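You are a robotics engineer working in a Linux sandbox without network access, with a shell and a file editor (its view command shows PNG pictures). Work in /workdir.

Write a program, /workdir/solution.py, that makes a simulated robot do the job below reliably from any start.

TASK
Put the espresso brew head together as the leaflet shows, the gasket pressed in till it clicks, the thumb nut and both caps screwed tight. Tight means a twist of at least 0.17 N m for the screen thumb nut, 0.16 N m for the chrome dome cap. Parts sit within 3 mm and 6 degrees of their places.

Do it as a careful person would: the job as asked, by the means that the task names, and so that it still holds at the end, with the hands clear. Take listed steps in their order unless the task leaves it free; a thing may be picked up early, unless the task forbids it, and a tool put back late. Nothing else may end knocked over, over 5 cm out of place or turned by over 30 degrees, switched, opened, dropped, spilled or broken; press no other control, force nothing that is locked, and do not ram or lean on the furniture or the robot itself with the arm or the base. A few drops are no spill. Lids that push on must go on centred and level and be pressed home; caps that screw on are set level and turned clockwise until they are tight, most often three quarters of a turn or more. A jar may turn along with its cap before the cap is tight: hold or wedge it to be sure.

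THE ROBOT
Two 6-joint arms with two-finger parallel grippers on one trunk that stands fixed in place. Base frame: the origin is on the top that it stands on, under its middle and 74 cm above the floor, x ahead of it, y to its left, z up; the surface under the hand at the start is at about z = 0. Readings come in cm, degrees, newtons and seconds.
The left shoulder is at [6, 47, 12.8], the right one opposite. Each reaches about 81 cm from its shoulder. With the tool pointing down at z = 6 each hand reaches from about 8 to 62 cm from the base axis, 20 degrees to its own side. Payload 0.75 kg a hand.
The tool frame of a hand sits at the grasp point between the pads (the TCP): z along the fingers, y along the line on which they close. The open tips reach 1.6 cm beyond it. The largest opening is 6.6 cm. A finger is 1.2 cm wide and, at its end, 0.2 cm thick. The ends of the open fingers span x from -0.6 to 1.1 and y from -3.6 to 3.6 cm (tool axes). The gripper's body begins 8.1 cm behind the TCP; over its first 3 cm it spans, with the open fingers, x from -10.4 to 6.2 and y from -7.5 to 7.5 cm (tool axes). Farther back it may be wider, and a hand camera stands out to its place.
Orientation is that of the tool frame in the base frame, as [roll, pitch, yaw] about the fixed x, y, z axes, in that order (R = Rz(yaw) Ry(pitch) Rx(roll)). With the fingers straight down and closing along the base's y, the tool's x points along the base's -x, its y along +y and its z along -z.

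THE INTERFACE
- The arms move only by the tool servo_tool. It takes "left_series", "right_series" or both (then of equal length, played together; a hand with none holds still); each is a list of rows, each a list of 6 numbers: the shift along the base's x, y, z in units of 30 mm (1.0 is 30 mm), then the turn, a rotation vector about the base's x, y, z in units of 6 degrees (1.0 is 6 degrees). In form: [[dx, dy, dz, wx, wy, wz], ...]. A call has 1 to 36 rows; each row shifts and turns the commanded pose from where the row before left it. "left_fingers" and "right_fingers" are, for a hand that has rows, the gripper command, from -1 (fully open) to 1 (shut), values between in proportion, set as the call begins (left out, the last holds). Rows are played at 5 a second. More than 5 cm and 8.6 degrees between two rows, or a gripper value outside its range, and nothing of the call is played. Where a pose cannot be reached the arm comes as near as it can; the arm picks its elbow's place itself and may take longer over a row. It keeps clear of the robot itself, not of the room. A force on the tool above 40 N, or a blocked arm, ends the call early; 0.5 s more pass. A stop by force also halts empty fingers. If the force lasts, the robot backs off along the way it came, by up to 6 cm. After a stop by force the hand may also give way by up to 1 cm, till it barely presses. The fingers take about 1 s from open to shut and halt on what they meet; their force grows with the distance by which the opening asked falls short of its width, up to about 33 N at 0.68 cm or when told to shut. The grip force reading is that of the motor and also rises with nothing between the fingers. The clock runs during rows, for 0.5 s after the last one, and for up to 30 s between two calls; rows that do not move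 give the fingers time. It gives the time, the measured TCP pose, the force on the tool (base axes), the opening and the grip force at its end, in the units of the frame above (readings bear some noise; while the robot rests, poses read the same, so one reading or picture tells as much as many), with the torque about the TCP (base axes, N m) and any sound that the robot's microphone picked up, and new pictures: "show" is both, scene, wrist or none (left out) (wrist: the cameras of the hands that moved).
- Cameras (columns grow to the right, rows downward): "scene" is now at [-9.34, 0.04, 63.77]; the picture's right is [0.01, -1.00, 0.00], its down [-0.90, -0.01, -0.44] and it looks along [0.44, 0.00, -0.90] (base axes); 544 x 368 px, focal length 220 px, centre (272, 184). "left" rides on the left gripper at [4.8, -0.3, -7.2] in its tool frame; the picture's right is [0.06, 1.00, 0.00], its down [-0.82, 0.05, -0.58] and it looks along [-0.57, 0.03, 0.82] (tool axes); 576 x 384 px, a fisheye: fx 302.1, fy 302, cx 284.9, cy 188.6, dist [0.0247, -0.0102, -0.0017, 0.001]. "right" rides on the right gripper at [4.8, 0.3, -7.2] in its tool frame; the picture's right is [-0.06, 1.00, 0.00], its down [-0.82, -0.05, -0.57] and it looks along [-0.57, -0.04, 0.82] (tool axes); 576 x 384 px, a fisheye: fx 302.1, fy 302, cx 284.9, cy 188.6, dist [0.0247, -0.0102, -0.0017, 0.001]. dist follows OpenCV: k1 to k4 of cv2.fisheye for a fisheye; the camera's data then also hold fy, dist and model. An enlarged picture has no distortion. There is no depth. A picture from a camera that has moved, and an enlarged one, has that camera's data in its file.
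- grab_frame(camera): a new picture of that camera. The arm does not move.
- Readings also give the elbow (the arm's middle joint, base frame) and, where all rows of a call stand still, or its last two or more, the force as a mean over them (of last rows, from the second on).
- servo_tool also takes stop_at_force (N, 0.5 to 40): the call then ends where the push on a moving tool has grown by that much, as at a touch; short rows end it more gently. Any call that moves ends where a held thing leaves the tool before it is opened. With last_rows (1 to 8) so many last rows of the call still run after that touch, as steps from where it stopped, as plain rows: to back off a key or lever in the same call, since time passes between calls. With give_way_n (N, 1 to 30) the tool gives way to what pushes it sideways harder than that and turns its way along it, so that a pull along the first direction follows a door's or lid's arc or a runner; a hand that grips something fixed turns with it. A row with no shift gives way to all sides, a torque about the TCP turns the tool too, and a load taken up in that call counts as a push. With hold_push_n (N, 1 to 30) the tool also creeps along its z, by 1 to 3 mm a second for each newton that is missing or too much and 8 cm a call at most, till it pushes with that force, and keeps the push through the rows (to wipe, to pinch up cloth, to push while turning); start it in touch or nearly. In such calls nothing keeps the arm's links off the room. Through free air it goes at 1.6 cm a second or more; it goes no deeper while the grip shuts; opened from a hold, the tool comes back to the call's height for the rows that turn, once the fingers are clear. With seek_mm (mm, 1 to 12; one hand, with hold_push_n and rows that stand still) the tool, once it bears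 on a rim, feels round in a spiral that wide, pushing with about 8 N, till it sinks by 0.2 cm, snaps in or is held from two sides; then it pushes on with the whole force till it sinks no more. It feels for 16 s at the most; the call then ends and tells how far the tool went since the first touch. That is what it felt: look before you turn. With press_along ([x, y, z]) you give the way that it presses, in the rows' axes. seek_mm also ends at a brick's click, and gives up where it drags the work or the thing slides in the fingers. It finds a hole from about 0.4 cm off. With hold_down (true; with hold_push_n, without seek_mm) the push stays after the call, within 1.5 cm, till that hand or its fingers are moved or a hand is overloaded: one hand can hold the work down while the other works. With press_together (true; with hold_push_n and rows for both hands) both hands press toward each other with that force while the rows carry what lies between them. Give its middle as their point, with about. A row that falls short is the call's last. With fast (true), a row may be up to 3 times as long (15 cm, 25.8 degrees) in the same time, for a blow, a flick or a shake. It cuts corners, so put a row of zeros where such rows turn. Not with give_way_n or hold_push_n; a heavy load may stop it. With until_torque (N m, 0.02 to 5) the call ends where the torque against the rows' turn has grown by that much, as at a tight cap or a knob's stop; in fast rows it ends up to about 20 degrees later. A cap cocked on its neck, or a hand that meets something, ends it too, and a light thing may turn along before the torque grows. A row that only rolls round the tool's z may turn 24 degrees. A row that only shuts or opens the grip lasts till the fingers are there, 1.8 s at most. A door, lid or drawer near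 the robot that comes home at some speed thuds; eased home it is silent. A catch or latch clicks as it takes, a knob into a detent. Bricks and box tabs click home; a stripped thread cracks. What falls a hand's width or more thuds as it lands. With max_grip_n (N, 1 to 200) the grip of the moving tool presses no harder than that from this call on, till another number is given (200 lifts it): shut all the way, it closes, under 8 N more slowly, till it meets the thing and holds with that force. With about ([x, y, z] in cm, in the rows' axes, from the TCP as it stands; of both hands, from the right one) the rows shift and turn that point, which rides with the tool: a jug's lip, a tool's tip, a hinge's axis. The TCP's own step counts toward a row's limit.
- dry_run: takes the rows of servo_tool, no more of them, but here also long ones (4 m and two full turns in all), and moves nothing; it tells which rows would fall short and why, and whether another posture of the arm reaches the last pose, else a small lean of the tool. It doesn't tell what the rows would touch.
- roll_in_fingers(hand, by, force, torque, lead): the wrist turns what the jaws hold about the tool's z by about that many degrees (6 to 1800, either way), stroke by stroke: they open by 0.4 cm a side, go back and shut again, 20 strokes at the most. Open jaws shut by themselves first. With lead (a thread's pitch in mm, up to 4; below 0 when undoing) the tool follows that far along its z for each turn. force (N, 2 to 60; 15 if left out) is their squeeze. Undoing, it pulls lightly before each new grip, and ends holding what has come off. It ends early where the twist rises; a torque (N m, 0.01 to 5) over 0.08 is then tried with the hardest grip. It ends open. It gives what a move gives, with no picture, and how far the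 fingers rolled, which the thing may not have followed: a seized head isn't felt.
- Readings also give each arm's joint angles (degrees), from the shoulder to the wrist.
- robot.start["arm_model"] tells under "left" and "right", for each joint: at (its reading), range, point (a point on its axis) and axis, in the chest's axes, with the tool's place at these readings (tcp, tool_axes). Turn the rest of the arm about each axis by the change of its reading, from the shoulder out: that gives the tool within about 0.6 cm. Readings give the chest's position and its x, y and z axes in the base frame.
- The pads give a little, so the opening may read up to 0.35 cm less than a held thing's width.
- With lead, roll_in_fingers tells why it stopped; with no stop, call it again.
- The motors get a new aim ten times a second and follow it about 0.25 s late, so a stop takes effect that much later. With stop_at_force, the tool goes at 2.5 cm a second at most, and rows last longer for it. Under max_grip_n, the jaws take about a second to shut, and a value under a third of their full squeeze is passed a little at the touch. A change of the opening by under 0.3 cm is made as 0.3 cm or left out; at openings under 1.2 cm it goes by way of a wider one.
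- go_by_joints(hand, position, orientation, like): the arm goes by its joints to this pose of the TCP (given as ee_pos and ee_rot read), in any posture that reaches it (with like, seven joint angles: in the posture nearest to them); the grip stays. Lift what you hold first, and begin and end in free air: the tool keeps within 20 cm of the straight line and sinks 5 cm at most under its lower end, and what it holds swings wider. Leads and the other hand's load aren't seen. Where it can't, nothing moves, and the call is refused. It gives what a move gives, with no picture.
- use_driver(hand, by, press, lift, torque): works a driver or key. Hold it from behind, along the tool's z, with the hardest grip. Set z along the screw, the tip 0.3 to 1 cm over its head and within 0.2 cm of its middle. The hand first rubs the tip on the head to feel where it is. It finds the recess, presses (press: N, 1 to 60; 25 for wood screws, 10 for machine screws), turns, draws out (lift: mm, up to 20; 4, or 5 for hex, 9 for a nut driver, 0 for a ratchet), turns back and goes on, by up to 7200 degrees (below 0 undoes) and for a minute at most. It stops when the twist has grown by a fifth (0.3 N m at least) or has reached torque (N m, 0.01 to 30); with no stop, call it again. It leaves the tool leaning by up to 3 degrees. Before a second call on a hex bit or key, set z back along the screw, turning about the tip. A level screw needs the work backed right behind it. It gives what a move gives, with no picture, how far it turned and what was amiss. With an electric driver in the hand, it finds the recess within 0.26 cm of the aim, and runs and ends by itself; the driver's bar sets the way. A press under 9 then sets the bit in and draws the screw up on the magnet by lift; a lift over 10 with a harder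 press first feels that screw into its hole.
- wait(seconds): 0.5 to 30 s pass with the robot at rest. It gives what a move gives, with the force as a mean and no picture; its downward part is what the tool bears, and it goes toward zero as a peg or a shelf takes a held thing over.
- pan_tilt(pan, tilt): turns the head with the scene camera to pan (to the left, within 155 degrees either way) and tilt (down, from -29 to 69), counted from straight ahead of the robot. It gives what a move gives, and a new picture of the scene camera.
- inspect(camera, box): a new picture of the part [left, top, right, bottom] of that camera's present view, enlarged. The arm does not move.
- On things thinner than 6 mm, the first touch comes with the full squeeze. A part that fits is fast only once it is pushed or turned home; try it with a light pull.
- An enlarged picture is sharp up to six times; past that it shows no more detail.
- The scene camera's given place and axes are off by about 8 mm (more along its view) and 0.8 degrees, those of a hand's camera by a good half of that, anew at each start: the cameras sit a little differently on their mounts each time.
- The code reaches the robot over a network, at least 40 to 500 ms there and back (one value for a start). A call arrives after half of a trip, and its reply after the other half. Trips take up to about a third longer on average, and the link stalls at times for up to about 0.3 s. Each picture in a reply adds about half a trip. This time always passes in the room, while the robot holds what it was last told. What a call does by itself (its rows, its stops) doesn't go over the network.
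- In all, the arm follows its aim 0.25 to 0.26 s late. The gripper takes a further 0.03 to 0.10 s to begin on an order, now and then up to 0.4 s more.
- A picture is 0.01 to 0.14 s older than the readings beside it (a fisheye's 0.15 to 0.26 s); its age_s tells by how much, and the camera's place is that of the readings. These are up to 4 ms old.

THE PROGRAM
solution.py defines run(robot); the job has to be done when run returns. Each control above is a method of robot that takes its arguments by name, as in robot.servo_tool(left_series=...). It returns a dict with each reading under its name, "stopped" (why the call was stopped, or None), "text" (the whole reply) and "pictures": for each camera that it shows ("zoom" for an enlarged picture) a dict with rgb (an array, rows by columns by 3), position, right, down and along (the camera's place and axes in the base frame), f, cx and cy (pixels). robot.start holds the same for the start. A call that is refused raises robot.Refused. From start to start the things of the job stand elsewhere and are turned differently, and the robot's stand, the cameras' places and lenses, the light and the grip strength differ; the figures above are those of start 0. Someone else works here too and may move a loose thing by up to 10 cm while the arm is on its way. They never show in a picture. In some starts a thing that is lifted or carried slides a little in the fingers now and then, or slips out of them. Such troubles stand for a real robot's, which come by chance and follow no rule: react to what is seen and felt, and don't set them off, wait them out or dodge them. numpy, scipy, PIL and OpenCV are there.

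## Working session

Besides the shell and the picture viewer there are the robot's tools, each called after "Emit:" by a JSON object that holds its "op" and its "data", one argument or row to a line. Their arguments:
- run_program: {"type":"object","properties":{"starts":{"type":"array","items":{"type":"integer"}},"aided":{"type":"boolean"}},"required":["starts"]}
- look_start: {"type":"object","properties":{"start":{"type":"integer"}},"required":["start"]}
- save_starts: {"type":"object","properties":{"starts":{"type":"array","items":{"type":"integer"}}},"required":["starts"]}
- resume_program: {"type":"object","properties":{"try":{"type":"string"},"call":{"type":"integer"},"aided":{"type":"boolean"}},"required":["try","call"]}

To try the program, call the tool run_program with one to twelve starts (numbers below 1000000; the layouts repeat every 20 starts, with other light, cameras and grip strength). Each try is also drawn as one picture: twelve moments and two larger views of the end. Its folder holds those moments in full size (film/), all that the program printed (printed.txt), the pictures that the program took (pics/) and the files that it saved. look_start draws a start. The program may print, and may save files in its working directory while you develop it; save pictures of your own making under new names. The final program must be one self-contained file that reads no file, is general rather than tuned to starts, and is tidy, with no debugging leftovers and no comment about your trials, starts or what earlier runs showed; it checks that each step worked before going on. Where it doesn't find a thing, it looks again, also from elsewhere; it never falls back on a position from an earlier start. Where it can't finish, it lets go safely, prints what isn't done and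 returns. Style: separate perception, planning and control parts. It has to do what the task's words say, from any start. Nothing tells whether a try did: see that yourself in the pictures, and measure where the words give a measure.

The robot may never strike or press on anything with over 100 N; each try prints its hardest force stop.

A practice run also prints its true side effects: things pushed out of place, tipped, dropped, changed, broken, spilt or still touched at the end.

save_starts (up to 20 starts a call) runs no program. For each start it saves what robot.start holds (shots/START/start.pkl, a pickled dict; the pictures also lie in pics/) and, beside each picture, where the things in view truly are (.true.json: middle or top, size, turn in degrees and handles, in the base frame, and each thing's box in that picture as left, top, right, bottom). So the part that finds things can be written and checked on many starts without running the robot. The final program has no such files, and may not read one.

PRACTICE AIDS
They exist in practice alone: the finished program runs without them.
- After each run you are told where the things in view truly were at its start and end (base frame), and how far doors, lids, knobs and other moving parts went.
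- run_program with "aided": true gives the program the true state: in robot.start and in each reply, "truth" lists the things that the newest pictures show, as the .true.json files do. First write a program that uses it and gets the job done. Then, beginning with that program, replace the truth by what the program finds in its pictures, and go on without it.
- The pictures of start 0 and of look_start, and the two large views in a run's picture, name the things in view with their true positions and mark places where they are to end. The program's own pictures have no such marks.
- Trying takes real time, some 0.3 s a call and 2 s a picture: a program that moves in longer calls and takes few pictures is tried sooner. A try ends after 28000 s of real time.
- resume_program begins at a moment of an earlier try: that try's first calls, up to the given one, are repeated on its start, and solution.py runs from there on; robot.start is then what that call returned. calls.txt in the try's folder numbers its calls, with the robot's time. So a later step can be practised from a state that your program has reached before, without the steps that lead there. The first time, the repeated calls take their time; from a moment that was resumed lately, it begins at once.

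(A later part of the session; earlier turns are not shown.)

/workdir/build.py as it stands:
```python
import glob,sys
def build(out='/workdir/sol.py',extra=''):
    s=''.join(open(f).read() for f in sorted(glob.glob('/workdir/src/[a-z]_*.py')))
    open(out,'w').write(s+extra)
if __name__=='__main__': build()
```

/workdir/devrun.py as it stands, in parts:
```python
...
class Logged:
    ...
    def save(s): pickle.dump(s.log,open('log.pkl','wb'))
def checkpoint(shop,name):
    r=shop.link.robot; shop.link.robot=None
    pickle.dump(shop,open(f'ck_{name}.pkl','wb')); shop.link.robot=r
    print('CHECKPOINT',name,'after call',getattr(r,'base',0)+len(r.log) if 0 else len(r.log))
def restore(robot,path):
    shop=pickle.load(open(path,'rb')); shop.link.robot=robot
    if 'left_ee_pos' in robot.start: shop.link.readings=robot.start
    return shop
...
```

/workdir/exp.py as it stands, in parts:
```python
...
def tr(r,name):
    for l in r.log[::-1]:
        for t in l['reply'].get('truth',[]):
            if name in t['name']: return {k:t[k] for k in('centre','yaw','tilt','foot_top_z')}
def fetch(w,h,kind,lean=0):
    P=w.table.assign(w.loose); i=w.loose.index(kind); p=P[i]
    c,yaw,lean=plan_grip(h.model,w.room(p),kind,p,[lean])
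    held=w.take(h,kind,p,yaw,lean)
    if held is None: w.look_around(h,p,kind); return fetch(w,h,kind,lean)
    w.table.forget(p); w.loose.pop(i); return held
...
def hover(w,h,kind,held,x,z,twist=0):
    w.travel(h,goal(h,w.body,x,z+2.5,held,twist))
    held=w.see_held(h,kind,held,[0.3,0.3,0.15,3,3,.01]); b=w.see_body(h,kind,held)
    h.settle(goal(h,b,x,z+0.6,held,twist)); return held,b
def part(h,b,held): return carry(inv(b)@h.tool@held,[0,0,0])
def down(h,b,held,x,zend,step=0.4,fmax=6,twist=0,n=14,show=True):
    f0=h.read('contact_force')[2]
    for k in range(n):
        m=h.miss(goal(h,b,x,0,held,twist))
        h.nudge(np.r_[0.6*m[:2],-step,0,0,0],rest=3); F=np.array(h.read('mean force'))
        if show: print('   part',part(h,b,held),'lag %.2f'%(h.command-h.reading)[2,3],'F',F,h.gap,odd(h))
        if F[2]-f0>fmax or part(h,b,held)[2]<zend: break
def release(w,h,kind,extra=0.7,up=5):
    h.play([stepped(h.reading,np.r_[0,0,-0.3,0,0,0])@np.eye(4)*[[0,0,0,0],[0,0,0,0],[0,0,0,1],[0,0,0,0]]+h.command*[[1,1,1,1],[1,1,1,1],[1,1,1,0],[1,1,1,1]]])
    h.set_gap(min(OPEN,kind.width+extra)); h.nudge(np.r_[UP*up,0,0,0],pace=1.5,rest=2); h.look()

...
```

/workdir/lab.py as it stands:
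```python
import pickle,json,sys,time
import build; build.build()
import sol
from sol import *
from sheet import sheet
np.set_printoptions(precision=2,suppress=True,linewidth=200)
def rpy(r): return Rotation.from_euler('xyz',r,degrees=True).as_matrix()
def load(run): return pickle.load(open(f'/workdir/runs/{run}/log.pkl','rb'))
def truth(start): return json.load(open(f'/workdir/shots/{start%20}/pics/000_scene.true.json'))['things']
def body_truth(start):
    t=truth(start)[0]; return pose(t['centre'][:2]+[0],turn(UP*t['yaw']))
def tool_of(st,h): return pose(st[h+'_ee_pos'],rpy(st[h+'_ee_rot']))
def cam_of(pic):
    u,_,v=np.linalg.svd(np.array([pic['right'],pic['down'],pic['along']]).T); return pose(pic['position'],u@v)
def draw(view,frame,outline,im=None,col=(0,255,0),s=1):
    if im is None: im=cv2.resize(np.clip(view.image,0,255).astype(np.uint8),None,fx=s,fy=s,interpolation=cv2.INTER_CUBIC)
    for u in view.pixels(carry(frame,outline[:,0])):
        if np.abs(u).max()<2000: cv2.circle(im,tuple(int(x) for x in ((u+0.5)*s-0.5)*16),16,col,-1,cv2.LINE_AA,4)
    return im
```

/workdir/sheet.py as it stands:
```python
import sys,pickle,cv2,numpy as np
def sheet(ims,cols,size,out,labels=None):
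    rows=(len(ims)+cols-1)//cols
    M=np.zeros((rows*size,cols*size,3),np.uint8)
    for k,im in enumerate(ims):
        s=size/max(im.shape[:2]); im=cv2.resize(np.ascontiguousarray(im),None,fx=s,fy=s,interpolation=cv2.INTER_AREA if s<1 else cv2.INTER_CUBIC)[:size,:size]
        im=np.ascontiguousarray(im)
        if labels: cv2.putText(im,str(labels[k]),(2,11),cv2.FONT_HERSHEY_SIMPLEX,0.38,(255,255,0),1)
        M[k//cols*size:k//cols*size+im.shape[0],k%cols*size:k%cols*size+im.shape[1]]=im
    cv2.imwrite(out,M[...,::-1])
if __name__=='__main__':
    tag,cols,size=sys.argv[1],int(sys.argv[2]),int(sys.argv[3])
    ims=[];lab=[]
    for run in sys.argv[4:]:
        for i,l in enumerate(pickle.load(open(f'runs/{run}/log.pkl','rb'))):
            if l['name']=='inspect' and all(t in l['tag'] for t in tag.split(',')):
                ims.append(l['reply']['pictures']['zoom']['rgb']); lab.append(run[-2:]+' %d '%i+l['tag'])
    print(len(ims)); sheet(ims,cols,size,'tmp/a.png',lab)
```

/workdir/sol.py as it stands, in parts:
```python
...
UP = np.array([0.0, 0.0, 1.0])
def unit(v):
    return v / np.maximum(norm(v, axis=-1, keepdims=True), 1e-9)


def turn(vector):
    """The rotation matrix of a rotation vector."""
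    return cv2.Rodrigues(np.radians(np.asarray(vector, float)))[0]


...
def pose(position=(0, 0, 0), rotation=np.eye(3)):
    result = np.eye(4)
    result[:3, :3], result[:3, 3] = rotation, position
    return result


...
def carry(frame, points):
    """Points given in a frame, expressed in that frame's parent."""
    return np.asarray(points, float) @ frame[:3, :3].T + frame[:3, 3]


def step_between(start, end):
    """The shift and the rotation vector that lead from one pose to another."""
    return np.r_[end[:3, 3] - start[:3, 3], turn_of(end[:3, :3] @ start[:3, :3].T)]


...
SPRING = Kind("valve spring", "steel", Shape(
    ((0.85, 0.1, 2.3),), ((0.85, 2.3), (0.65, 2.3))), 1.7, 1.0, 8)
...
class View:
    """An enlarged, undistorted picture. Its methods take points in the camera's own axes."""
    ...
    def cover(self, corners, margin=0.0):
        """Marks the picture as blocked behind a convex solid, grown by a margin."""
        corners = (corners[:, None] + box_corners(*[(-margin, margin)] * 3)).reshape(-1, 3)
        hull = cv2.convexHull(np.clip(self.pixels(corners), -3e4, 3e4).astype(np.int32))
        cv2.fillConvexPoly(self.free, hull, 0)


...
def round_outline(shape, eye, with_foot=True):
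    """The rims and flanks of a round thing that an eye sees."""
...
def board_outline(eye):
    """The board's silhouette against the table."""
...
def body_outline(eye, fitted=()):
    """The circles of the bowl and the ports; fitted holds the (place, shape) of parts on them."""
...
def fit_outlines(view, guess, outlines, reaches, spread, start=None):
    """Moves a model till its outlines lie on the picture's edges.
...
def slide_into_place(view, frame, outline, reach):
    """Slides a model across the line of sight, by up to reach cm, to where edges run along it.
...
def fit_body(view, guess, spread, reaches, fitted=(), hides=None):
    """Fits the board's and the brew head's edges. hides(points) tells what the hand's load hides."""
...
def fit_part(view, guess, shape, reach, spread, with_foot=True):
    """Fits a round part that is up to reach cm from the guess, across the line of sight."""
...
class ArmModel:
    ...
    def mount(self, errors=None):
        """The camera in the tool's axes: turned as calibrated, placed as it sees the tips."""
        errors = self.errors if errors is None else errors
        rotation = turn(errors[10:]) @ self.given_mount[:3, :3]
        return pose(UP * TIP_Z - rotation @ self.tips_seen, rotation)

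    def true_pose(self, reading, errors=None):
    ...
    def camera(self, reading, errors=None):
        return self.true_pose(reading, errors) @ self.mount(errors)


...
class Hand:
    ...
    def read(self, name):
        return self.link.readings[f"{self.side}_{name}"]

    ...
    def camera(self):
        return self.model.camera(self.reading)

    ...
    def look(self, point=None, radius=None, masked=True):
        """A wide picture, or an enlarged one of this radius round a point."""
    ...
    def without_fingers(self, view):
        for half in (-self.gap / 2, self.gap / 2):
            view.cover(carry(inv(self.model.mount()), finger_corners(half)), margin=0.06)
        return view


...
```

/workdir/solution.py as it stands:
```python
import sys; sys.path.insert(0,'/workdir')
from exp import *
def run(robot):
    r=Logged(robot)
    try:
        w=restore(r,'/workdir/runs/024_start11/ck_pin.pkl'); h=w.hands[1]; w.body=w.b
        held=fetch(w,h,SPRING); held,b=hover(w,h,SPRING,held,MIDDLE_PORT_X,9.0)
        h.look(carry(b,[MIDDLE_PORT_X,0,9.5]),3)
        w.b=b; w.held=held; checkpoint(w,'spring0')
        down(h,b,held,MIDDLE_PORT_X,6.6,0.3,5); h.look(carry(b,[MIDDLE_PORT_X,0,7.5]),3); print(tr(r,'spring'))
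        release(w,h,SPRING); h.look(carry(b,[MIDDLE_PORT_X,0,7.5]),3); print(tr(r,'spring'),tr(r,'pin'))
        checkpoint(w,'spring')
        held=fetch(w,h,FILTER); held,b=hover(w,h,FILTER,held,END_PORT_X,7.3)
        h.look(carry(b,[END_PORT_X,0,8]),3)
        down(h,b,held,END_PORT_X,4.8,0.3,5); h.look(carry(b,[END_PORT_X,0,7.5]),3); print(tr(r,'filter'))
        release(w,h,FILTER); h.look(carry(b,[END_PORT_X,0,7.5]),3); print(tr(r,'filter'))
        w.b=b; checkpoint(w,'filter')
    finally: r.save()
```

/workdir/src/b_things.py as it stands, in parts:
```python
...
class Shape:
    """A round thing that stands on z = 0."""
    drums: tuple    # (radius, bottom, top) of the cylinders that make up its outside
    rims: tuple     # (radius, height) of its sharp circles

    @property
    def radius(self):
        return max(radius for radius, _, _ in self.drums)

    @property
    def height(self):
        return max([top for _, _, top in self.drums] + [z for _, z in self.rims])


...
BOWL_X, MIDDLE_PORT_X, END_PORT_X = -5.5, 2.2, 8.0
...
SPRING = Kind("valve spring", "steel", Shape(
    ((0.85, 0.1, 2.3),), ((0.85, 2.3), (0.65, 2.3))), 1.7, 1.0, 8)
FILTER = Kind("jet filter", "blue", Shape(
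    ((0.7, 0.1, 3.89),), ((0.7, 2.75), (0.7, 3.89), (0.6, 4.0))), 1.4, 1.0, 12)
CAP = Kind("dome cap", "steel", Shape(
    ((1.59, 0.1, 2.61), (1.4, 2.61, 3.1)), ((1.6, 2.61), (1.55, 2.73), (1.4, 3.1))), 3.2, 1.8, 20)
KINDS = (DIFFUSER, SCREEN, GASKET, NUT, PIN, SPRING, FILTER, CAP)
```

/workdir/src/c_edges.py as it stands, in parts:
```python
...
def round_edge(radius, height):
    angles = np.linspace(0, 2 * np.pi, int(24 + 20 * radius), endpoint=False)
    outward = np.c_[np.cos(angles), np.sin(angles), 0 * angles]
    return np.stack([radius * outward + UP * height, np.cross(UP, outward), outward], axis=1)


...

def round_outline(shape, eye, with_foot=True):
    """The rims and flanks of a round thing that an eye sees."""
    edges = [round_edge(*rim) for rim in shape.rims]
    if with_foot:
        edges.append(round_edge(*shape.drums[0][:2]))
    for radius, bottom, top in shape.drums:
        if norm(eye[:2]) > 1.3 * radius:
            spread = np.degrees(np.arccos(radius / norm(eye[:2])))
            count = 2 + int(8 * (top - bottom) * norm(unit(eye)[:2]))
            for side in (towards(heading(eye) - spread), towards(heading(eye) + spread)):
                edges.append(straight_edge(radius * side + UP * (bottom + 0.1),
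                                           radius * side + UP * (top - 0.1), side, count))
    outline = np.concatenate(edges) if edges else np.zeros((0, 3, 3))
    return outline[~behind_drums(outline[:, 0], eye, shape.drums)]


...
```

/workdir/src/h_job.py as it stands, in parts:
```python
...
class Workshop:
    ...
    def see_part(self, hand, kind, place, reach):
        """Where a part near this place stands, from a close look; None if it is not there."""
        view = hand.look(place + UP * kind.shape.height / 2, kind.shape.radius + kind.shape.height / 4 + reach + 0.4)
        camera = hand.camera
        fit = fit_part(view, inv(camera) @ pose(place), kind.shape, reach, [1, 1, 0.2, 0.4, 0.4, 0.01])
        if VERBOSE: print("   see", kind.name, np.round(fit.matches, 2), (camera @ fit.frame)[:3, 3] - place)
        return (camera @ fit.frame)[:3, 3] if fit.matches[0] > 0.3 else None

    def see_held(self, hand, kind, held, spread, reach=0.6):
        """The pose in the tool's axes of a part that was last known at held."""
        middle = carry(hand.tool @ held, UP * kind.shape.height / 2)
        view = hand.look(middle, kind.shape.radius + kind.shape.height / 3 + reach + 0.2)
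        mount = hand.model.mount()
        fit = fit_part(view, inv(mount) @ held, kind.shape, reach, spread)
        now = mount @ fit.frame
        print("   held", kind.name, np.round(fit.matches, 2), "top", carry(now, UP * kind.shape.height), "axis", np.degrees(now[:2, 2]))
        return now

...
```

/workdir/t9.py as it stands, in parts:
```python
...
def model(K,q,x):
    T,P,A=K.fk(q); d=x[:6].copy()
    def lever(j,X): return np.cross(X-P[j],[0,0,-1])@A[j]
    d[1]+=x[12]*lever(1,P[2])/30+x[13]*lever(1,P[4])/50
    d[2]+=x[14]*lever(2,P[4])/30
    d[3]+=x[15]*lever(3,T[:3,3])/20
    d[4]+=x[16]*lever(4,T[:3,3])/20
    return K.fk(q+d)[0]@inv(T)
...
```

View /workdir/tmp/a.png

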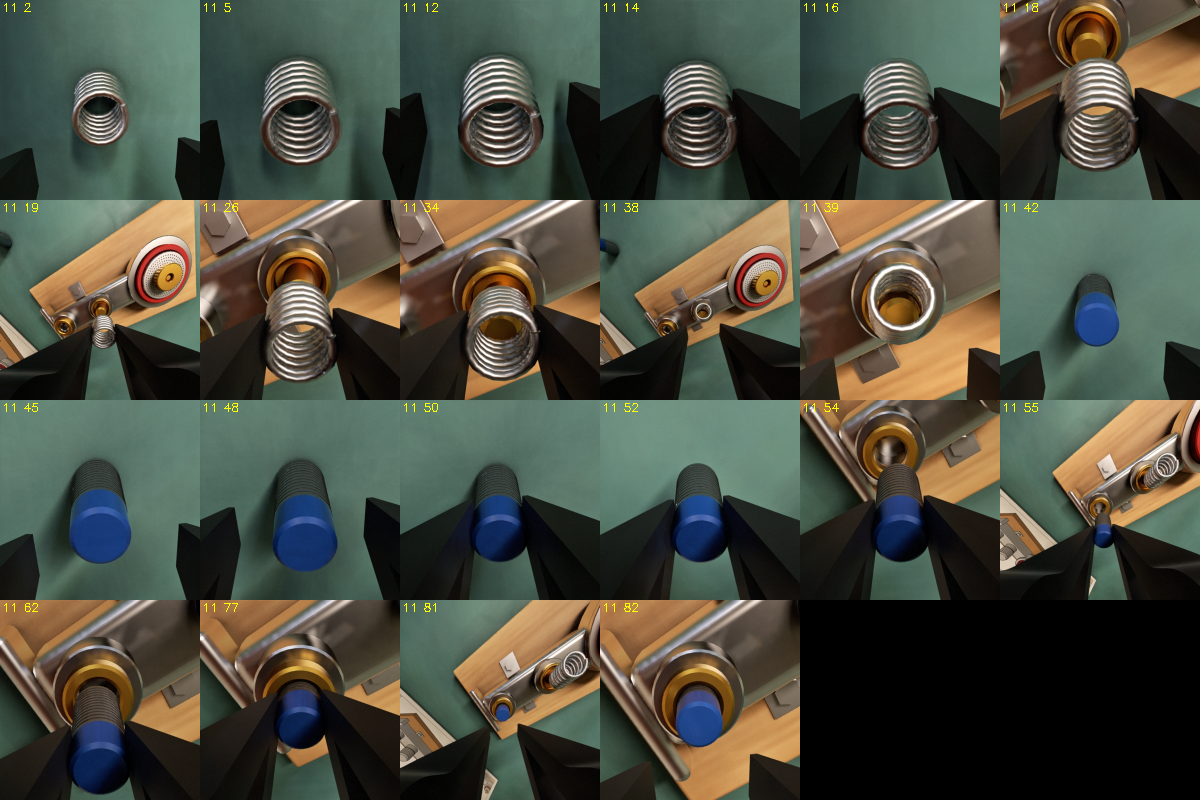

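```bash
cd /workdir && cat > v1.py <<'EOF'
from lab import *
import devrun
L=load('025_start11'); w=pickle.load(open('runs/025_start11/ck_spring0.pkl','rb')); h=w.hands[1]
ims=[]
for i in (2,5,12):
    l=L[i]; v=View(l['reply']['pictures']['zoom']); cam=h.model.camera(tool_of(l['state'],'right'))
    print(cam[:3,3], [t for t in l['reply']['truth'] if 'spring' in t['name']])
    for z,shape in ((0,SPRING.shape),):
        f=fit_part(v,inv(cam)@pose((33.5,-44.2,0)),shape,0.8,[1,1,0.01,0.1,0.1,0.01])
        print(f.matches,(cam@f.frame)[:3,3])
        s=560/v.image.shape[0]
        im=draw(v,f.frame,round_outline(shape,inv(f.frame)[:3,3]),s=s); ims.append(im[60:500,60:500])
sheet(ims,3,440,'tmp/a.png')
EOF
python3 v1.py
```

```text
[ 29.72 -44.71  12.89] [{'name': 'valve spring', 'centre': [33.5, -44.2, 1.2], 'size': [1.8, 1.7, 2.4], 'yaw': 122.0, 'tilt': 0, 'foot_top_z': [0.0, 2.4]}]
[np.float64(0.4690265486725664)] [ 33.75 -44.22   0.  ]
[ 29.74 -44.67  10.44] [{'name': 'valve spring', 'centre': [33.5, -44.2, 1.2], 'size': [1.8, 1.7, 2.4], 'yaw': 122.0, 'tilt': 0, 'foot_top_z': [0.0, 2.4]}]
[np.float64(0.4434782608695652)] [ 33.82 -44.19  -0.  ]
[ 29.84 -44.67   8.9 ] [{'name': 'valve spring', 'centre': [33.5, -44.2, 1.2], 'size': [1.8, 1.7, 2.4], 'yaw': 122.0, 'tilt': 0, 'foot_top_z': [0.0, 2.4]}]
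[np.float64(0.452991452991453)] [ 33.81 -44.18  -0.  ]
```

View /workdir/tmp/a.png

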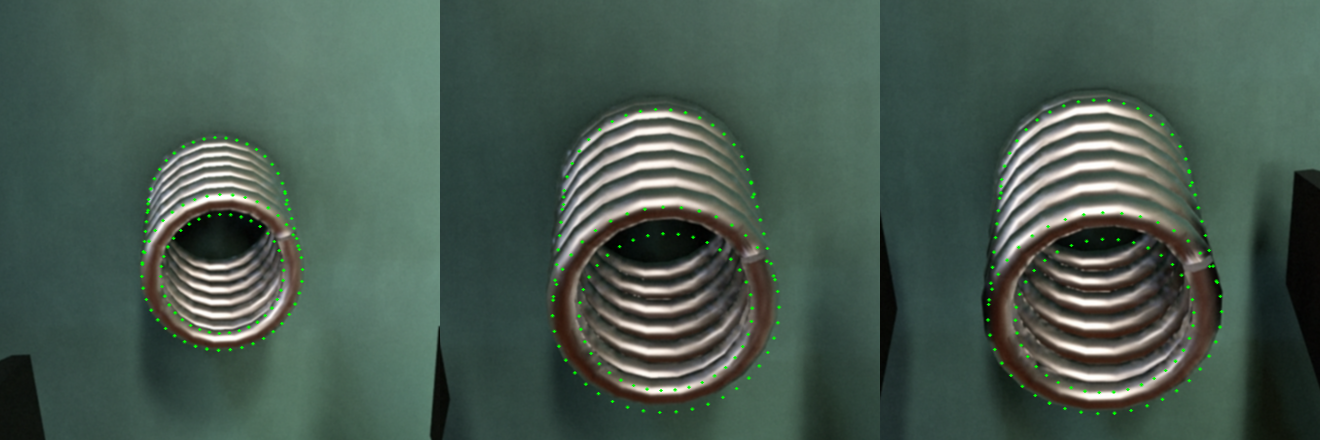

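```bash
cd /workdir && cat > v2.py <<'EOF'
from lab import *
import devrun
L=load('025_start11'); w=pickle.load(open('runs/025_start11/ck_spring0.pkl','rb')); h=w.hands[1]
def helix(Rc,r,N,hand,eye,H=2.4,all_=False):
    a=np.linspace(0,2*np.pi*N,int(N*36))
    c=np.c_[Rc*np.cos(a),hand*Rc*np.sin(a),r+(H-2*r)*a/a[-1]]
    t=unit(np.gradient(c,axis=0)); n=unit(np.cross(t,eye-c))
    o=np.concatenate([np.stack([c+s*r*n,t,s*n],1) for s in(-1,1)])
    # keep where the ray just outside passes all of the wire
    p=o[:,0]+0.05*o[:,2]; d=unit(p-eye)
    dist=norm(np.cross(c[None]-p[:,None],d[:,None]),axis=-1).min(1)
    return o if all_ else o[dist>r+0.02]
if __name__=='__main__':
  from scipy.optimize import minimize
  views=[]
  for i in (2,5,12):
    l=L[i]; views.append((View(l['reply']['pictures']['zoom']),h.model.camera(tool_of(l['state'],'right'))))
  res=[]
  for hand in (1,-1):
   for N in (6,6.5,7,7.5,8):
    for Rc,r in((0.76,0.11),(0.75,0.1),(0.78,0.1)):
     for yaw in range(0,360,45):
      sc=0;fr=[]
      for v,cam in views[1:]:
        g=inv(cam)@pose((33.6,-44.2,0),turn(UP*yaw))
        f,s=slide_into_place(v,g,helix(Rc,r,N,hand,inv(g)[:3,3]),0.4); sc+=s; fr.append((cam@f)[:3,3])
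      res.append((sc,hand,N,Rc,r,yaw,fr))
  res.sort(key=lambda x:-x[0])
  for x in res[:12]: print(x)
  _,hand,N,Rc,r,yaw,fr=res[0]; ims=[]
  for v,cam in views:
    g=inv(cam)@pose((33.6,-44.2,0),turn(UP*yaw)); f,s=slide_into_place(v,g,helix(Rc,r,N,hand,inv(g)[:3,3]),0.4)
    f=fit_outlines(v,g,lambda eye,_:[(helix(Rc,r,N,hand,eye),None)],(4,3,2,2),[1,1,0.05,.3,.3,30],f); print(f.matches,(cam@f.frame)[:3,3]); f=f.frame
    s=560/v.image.shape[0]
    im=draw(v,f,helix(Rc,r,N,hand,inv(f)[:3,3]),s=s); ims.append(im[60:500,60:500])
  sheet(ims,3,440,'tmp/a.png')
EOF
python3 v2.py
```

```text
(np.float64(1.575348437157993), -1, 6.5, 0.75, 0.1, 135, [array([ 33.69, -44.24,   0.06]), array([ 33.71, -44.18,   0.08])])
(np.float64(1.5707137592907152), -1, 6.5, 0.75, 0.1, 45, [array([ 33.72, -44.24,   0.08]), array([ 33.74, -44.18,   0.1 ])])
(np.float64(1.5667548451436488), -1, 7.5, 0.75, 0.1, 45, [array([ 33.72, -44.24,   0.08]), array([ 33.74, -44.18,   0.1 ])])
(np.float64(1.55870891542525), 1, 7, 0.75, 0.1, 225, [array([ 33.72, -44.24,   0.08]), array([ 33.74, -44.18,   0.1 ])])
(np.float64(1.552535474806027), 1, 8, 0.75, 0.1, 225, [array([ 33.72, -44.24,   0.08]), array([ 33.74, -44.18,   0.1 ])])
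(np.float64(1.547703710535818), -1, 7.5, 0.75, 0.1, 135, [array([ 33.69, -44.24,   0.06]), array([ 33.74, -44.18,   0.1 ])])
(np.float64(1.546852167295918), -1, 6, 0.75, 0.1, 315, [array([ 33.74, -44.24,   0.1 ]), array([ 33.76, -44.17,   0.12])])
(np.float64(1.5465924084702367), 1, 6.5, 0.75, 0.1, 315, [array([ 33.72, -44.24,   0.08]), array([ 33.71, -44.18,   0.08])])
(np.float64(1.534914589368836), -1, 6, 0.75, 0.1, 45, [array([ 33.72, -44.24,   0.08]), array([ 33.71, -44.18,   0.08])])
(np.float64(1.5343780077205111), 1, 6, 0.75, 0.1, 225, [array([ 33.72, -44.24,   0.08]), array([ 33.69, -44.21,   0.06])])
(np.float64(1.5312606868709187), -1, 7, 0.75, 0.1, 270, [array([ 33.74, -44.21,   0.1 ]), array([ 33.76, -44.17,   0.12])])
(np.float64(1.5241704440327384), 1, 8, 0.75, 0.1, 315, [array([ 33.74, -44.24,   0.1 ]), array([ 33.76, -44.17,   0.12])])
[np.float64(0.4421052631578947)] [ 33.75 -44.22  -0.01]
[np.float64(0.358695652173913)] [ 33.69 -44.22   0.01]
[np.float64(0.5697674418604651)] [ 33.77 -44.17  -0.  ]
```

View /workdir/tmp/a.png

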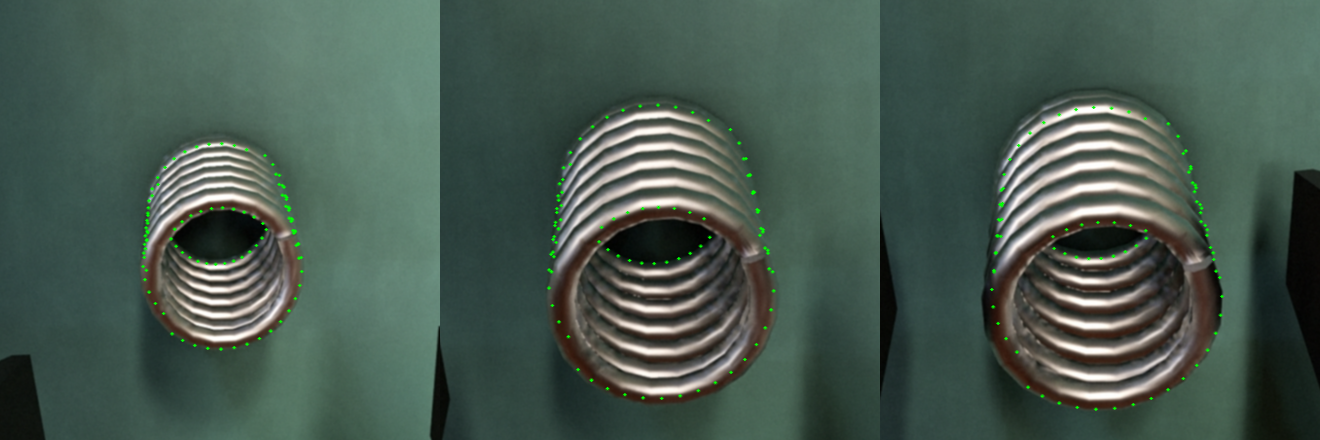

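```bash
cd /workdir && python3 - <<'EOF'
import re
p='src/b_things.py'; s=open(p).read()
s=s.replace('''    rims: tuple     # (radius, height) of its sharp circles
''','''    rims: tuple     # (radius, height) of its sharp circles
    wire: float = 0.0       # the radius of the wire, if it is a coil
''')
s=s.replace('''    ((0.85, 0.1, 2.3),), ((0.85, 2.3), (0.65, 2.3))), 1.7, 1.0, 8)''','''    ((0.86, 0.15, 2.25),), ((0.76, 2.4),), 0.1), 1.75, 1.0, 15)''')
open(p,'w').write(s)
p='src/c_edges.py'; s=open(p).read()
s=s.replace('''def round_outline(shape, eye, with_foot=True):
    """The rims and flanks of a round thing that an eye sees."""
    edges = [round_edge(*rim) for rim in shape.rims]
''','''def coil_outline(shape, eye):
    """A coil's silhouette, inside and out; the edges between its turns are too alike to be used."""
    radius, bottom, top = shape.drums[0]
    rings = np.concatenate([round_edge(radius - shape.wire, z)
                            for z in np.linspace(bottom + shape.wire, top - shape.wire, 9)])
    core, along = rings[:, 0], rings[:, 1]
    across = unit(np.cross(along, eye - core))
    outline = np.concatenate([np.stack([core + shape.wire * side, along, side], axis=1)
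                              for side in (across, -across)])
    beside = outline[:, 0] + 0.04 * outline[:, 2]
    passes = norm(np.cross(core - beside[:, None], unit(beside - eye)[:, None]), axis=-1).min(1)
    return outline[passes > shape.wire + 0.02]


def round_outline(shape, eye, with_foot=True):
    """The rims and flanks of a round thing that an eye sees."""
    if shape.wire:
        return coil_outline(shape, eye)
    edges = [round_edge(*rim) for rim in shape.rims]
''')
open(p,'w').write(s)
p='src/h_job.py'; s=open(p).read()
s=s.replace("fit = fit_part(view, inv(camera) @ pose(place), kind.shape, reach, [1, 1, 0.2, 0.4, 0.4, 0.01])","fit = fit_part(view, inv(camera) @ pose(place * [1, 1, 0]), kind.shape, reach, [1, 1, 0.02 if kind.shape.wire else 0.1, 0.4, 0.4, 0.01])")
s=s.replace('''        fit = fit_part(view, inv(mount) @ held, kind.shape, reach, spread)
''','''        if kind.shape.wire: spread = [0.3, 0.3, 0.01, 0.5, 0.5, 0.01]
        fit = fit_part(view, inv(mount) @ held, kind.shape, reach, spread)
''')
open(p,'w').write(s)
EOF
cat > v3.py <<'EOF'
from lab import *
import devrun
L=load('025_start11'); w=pickle.load(open('runs/025_start11/ck_spring0.pkl','rb')); h=w.hands[1]
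ims=[]
for i in (2,5,12,14,16,18,26):
    l=L[i]; v=View(l['reply']['pictures']['zoom']); rd=tool_of(l['state'],'right'); cam=h.model.camera(rd); T=h.model.true_pose(rd)
    h.link.readings=l['state']; h.without_fingers(v)
    g=inv(cam)@pose((33.5,-44.2,0)) if i<=14 else g0
    t=time.time(); f=fit_part(v,g,SPRING.shape,0.6,[1,1,0.02,0.4,0.4,0.01]); t=time.time()-t
    if i==14: g0=f.frame
    print(i,f.matches,(cam@f.frame)[:3,3],carry(inv(T)@cam@f.frame,UP*2.4),t)
    s=560/v.image.shape[0]
    im=draw(v,f.frame,round_outline(SPRING.shape,inv(f.frame)[:3,3]),s=s); ims.append(im[40:520,40:520])
sheet(ims,4,300,'tmp/a.png')
EOF
python3 v3.py
```

```text
2 [np.float64(0.4224137931034483)] [ 33.81 -44.21   0.  ] [ 0.22 -0.06  4.38] 0.16837644577026367
5 [np.float64(0.5495495495495496)] [ 33.81 -44.18  -0.  ] [0.19 0.01 1.91] 0.16274714469909668
12 [np.float64(0.6893203883495146)] [ 33.82 -44.17   0.01] [0.24 0.1  0.35] 0.1506352424621582
14 [np.float64(0.4714285714285714)] [ 33.81 -44.1   -0.  ] [0.24 0.12 0.41] 0.12128400802612305
16 [np.float64(0.47058823529411764)] [ 33.7  -44.08   5.62] [0.28 0.11 0.41] 0.16318917274475098
18 [np.float64(0.5737704918032787)] [29.99 -0.56 12.63] [ 0.31 -0.06  0.41] 0.16558527946472168
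26 [np.float64(0.5)] [30.19 -0.76 10.61] [ 0.29 -0.1   0.41] 0.14311480522155762
```

View /workdir/tmp/a.png

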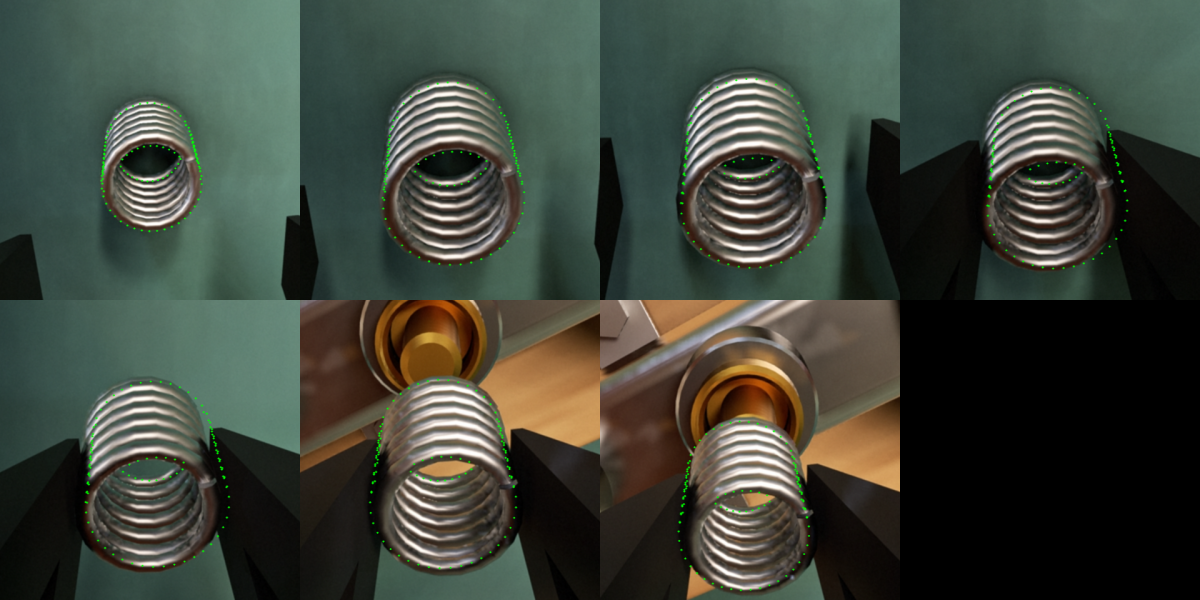

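```bash
cd /workdir && python3 - <<'EOF'
p='src/b_things.py'; s=open(p).read()
s=s.replace('''((0.86, 0.15, 2.25),), ((0.76, 2.4),), 0.1)''','''((0.83, 0.17, 2.23),), ((0.76, 2.4),), 0.07)''')
open(p,'w').write(s)
p='src/h_job.py'; s=open(p).read()
s=s.replace('''        if kind.shape.wire: spread = [0.3, 0.3, 0.01, 0.5, 0.5, 0.01]
''','''        if kind.shape.wire:
            spread = [0.3, 0.01, 0.01, 0.3, 0.5, 0.01]
            held = pose((0, -carry(held, UP * 2)[1], 0)) @ held
''')
open(p,'w').write(s)
EOF
python3 build.py
cat > solution.py <<'EOF'
import sys; sys.path.insert(0,'/workdir')
from exp import *
def run(robot):
    r=Logged(robot)
    try:
        w=restore(r,'/workdir/runs/024_start11/ck_pin.pkl'); h=w.hands[1]; w.body=w.b
        w.loose=[[k for k in KINDS if k.name==x.name][0] for x in w.loose]
        for s in w.table.spots: s.kind=[k for k in KINDS if k.name==s.kind.name][0]
        held=fetch(w,h,SPRING); held,b=hover(w,h,SPRING,held,MIDDLE_PORT_X,9.0)
        h.look(carry(b,[MIDDLE_PORT_X,0,9.5]),3)
        down(h,b,held,MIDDLE_PORT_X,6.8,0.3,5,show=False); print(part(h,b,held),h.read('mean force')); h.look(carry(b,[MIDDLE_PORT_X,0,7.5]),3); print(tr(r,'spring'))
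        release(w,h,SPRING); h.look(carry(b,[MIDDLE_PORT_X,0,7.5]),3); print(tr(r,'spring'),tr(r,'pin'))
        checkpoint(w,'spring')
        held=fetch(w,h,FILTER); held,b=hover(w,h,FILTER,held,END_PORT_X,7.3)
        down(h,b,held,END_PORT_X,5.1,0.3,5,show=False)
        release(w,h,FILTER); h.look(carry(b,[END_PORT_X,0,7.5]),3); print(tr(r,'filter'))
        w.b=b; checkpoint(w,'filter')
        held=fetch(w,h,CAP); held,b=hover(w,h,CAP,held,MIDDLE_PORT_X,9.0)
        h.look(carry(b,[MIDDLE_PORT_X,0,9.5]),3.5)
        down(h,b,held,MIDDLE_PORT_X,6.0,0.3,7); h.look(carry(b,[MIDDLE_PORT_X,0,8]),3.5); print([ (t['centre'],t['tilt'],t['foot_top_z']) for t in r.log[-1]['reply']['truth'] if 'cap' in t['name']])
        w.b=b; w.held=held; checkpoint(w,'cap0')
    finally: r.save()
EOF
```

```text
(no output)
```

Emit:
{"op": "resume_program", "data": {
  "try": "024_start11",
  "call": 323,
  "aided": true
}}

```text
start 11: the program ran to its end; ended at 660 s after 103 calls; force stops 0; side effects: brew cap1 is still touched; picture: runs/026_start11/film.png
truly, at the start (base frame, cm): brew head body middle [27.8, -0.7, 4.1], turned -2.0 degrees; brass diffuser middle [5.8, 21.6, 0.8], turned 27.0 degrees; shower screen middle [33.6, 32.6, 0.6], turned 30.0 degrees; brass valve pin middle [3.8, -14.7, 2.0], turned 13.0 degrees; valve spring middle [33.5, -44.2, 1.2], turned 122.0 degrees; blue jet filter middle [37.4, -13.9, 2.0], turned 141.0 degrees; group gasket middle [27.3, 12.7, 0.8], turned -135.0 degrees; screen thumb nut middle [11.5, 4.5, 0.7], turned 24.0 degrees; chrome dome cap middle [13.4, -21.5, 1.7], turned 108.0 degrees; chrome dome cap middle [32.9, -29.3, 1.7], turned -153.0 degrees; leaflet middle [57.5, -5.9, 13.3], turned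 -93.0 degrees
truly, at the end (base frame, cm): brew head body middle [27.6, -0.3, 4.1], turned -5.0 degrees; shower screen middle [22.1, 0.2, 6.4], turned -148.0 degrees; brass valve pin middle [29.8, -0.5, 7.0], turned -3.0 degrees; valve spring middle [29.7, -0.5, 7.8], turned 178.0 degrees; blue jet filter middle [35.6, -0.9, 7.0], turned 152.0 degrees; group gasket middle [22.2, 0.2, 6.0], turned -150.0 degrees; screen thumb nut middle [22.2, 0.2, 7.7], turned -2.0 degrees; chrome dome cap middle [13.4, -21.5, 1.7], turned 108.0 degrees; chrome dome cap middle [30.3, -0.4, 10.6], turned -168.0 degrees; leaflet middle [57.5, -5.9, 13.3], turned -93.0 degrees
   gap 1.66 12.5 expected top [ 0.06 -0.05  0.53]
   held valve spring [0.58] top [0.13 0.01 0.53] axis [0.13 0.16]
   held valve spring [0.52] top [0.13 0.01 0.53] axis [0.32 0.2 ]
   held valve spring [0.49] top [ 0.1  -0.01  0.53] axis [0.84 0.12]
   body [0.93 0.84] [np.int64(117), np.int64(727)] [-0.03 -0.02 -0.02 -0.09  0.14  0.02] sd [0.   0.01 0.01 0.08 0.06 0.03]
[ 2.13 -0.09  6.69] [1.71, 3.2, 1.13]
{'centre': [29.8, -0.5, 8.0], 'yaw': 177.0, 'tilt': 1, 'foot_top_z': [6.8, 9.2]}
{'centre': [29.8, -0.5, 7.8], 'yaw': 177.0, 'tilt': 0, 'foot_top_z': [6.6, 9.0]} {'centre': [29.8, -0.5, 7.0], 'yaw': -3.0, 'tilt': 0, 'foot_top_z': [5.0, 9.0]}
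CHECKPOINT spring after call 35
   gap 1.3 10.0 expected top [0.31 0.03 0.58]
   held jet filter [0.87] top [ 0.32 -0.02  0.58] axis [ 1.24 -0.99]
   held jet filter [0.78] top [ 0.33 -0.01  0.56] axis [ 0.61 -0.47]
   held jet filter [0.77] top [ 0.33 -0.02  0.56] axis [ 0.66 -0.7 ]
   body [0.99 0.72] [np.int64(70), np.int64(570)] [-0.05 -0.02 -0.07 -0.07  0.29  0.09] sd [0.01 0.01 0.01 0.09 0.1  0.05]
{'centre': [35.6, -0.9, 7.0], 'yaw': 152.0, 'tilt': 0, 'foot_top_z': [5.0, 9.0]}
CHECKPOINT filter after call 76
   gap 3.11 19.3 expected top [ 0.12  0.05 -0.34]
   held dome cap [0.75] top [ 0.11 -0.   -0.34] axis [-0.28 -0.24]
   held dome cap [0.78] top [ 0.1  -0.01 -0.33] axis [-0.08 -0.4 ]
   held dome cap [0.77] top [ 0.11  0.   -0.34] axis [-0.35  0.36]
   body [0.54 0.35] [np.int64(111), np.int64(556)] [ 0.47 -0.06 -0.13  0.1   0.12  0.01] sd [0.01 0.01 0.02 0.11 0.12 0.06]
   part [2.3  0.08 9.53] lag 0.39 F [ 1.8   3.07 -0.1 ] 3.11 []
   part [2.21 0.03 9.03] lag 0.59 F [2.38 5.27 0.37] 3.11 []
   part [2.12 0.05 8.97] lag 0.35 F [2.78 5.65 4.09] 3.11 []
   part [2.13 0.09 8.94] lag 0.08 F [2.95 5.4  6.14] 3.11 []
   part [2.15 0.12 8.93] lag -0.21 F [2.99 5.71 7.49] 3.09 []
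[([13.4, -21.5, 1.7], 0, [0.0, 3.3]), ([30.3, -0.4, 10.6], 1, [8.9, 12.3])]
CHECKPOINT cap0 after call 103
```

```bash
cd /workdir && head -12 runs/026_start11/printed.txt; python3 sheet.py "" 7 170 026_start11
```

```text
   gap 1.66 12.5 expected top [ 0.06 -0.05  0.53]
   held valve spring [0.58] top [0.13 0.01 0.53] axis [0.13 0.16]
   held valve spring [0.52] top [0.13 0.01 0.53] axis [0.32 0.2 ]
   held valve spring [0.49] top [ 0.1  -0.01  0.53] axis [0.84 0.12]
   body [0.93 0.84] [np.int64(117), np.int64(727)] [-0.03 -0.02 -0.02 -0.09  0.14  0.02] sd [0.   0.01 0.01 0.08 0.06 0.03]
[ 2.13 -0.09  6.69] [1.71, 3.2, 1.13]
{'centre': [29.8, -0.5, 8.0], 'yaw': 177.0, 'tilt': 1, 'foot_top_z': [6.8, 9.2]}
{'centre': [29.8, -0.5, 7.8], 'yaw': 177.0, 'tilt': 0, 'foot_top_z': [6.6, 9.0]} {'centre': [29.8, -0.5, 7.0], 'yaw': -3.0, 'tilt': 0, 'foot_top_z': [5.0, 9.0]}
CHECKPOINT spring after call 35
   gap 1.3 10.0 expected top [0.31 0.03 0.58]
   held jet filter [0.87] top [ 0.32 -0.02  0.58] axis [ 1.24 -0.99]
   held jet filter [0.78] top [ 0.33 -0.01  0.56] axis [ 0.61 -0.47]
29
```

View /workdir/tmp/a.png

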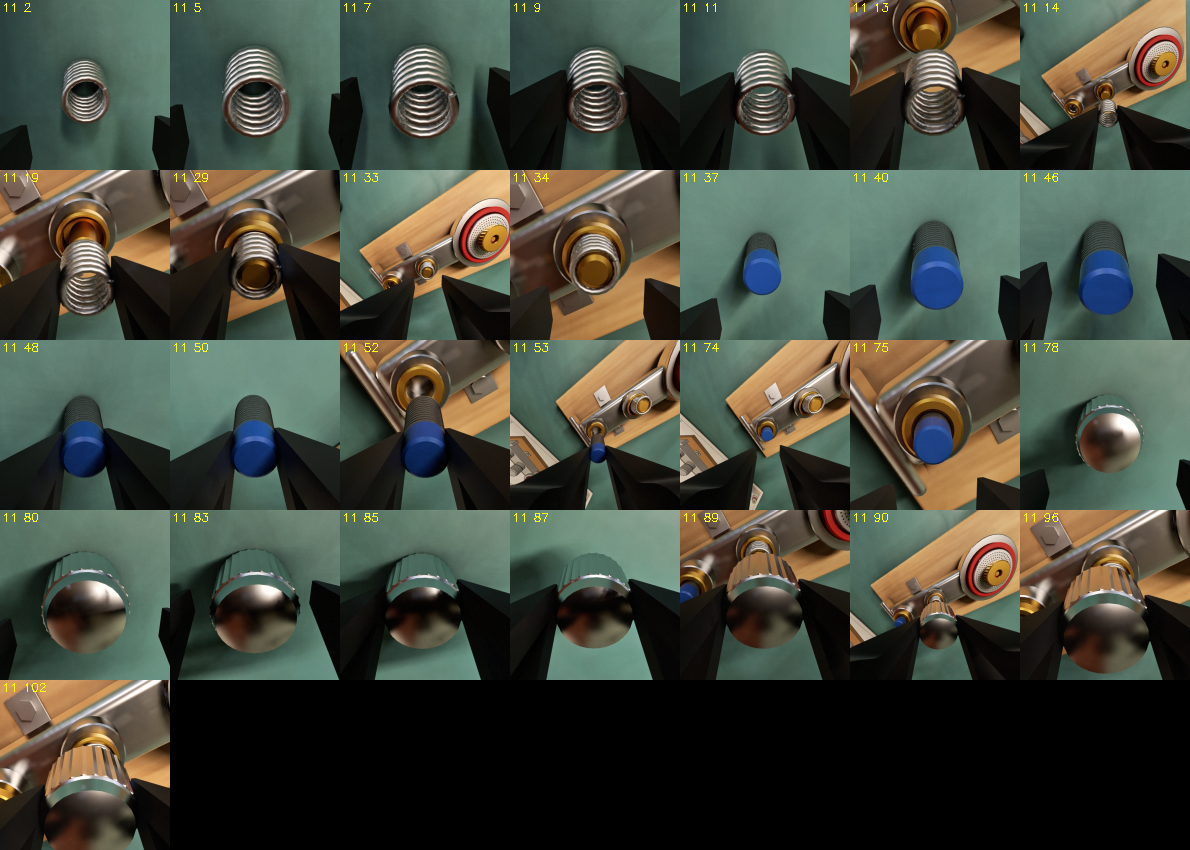

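```bash
cd /workdir && cat > v4.py <<'EOF'
from lab import *
import devrun
L=load('026_start11'); w=pickle.load(open('runs/026_start11/ck_cap0.pkl','rb')); h=w.hands[1]
l=L[90]; v=View(l['reply']['pictures']['zoom']); rd=tool_of(l['state'],'right'); cam=h.model.camera(rd); h.link.readings=l['state']; h.without_fingers(v)
frame = inv(h.model.mount()) @ w.held
v.cover(carry(frame, np.concatenate([round_edge(1.6, z)[::4, 0] for z in (0, 3.3)])), 0.1)
g=inv(cam)@w.body; ims=[]
for reaches in ((20,),(20,12),(20,12,6,6,4,3,2,1.5),(6,6,4,3,2,1.5)):
    f=fit_body(v,g,[0.4,0.4,0.4,0.7,0.7,0.7],reaches,w.fitted); print(f.matches,step_between(np.eye(4),inv(g)@f.frame))
    e=inv(f.frame)[:3,3]
    im=draw(v,f.frame,board_outline(e)); im=draw(v,f.frame,body_outline(e,w.fitted),im); im[v.free==0]//=2; ims.append(im)
print(v.image.shape,v.focal)
cv2.imwrite('tmp/a.png',np.vstack([np.hstack(ims[:2]),np.hstack(ims[2:])])[...,::-1])
EOF
python3 v4.py
```

```text
[np.float64(0.9625)] [ 0.3  -0.07 -0.01  0.08 -0.04 -0.09]
[np.float64(0.625)] [ 0.49 -0.07  0.02  0.14 -0.03 -0.1 ]
[np.float64(0.5818181818181818), np.float64(0.3533697632058288)] [ 0.49 -0.05 -0.06  0.21 -0.67  0.08]
[np.float64(0.9240506329113924), np.float64(0.8309608540925267)] [-0.02 -0.05 -0.03 -0.11  0.21  0.01]
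(576, 576, 3) 326.6
```

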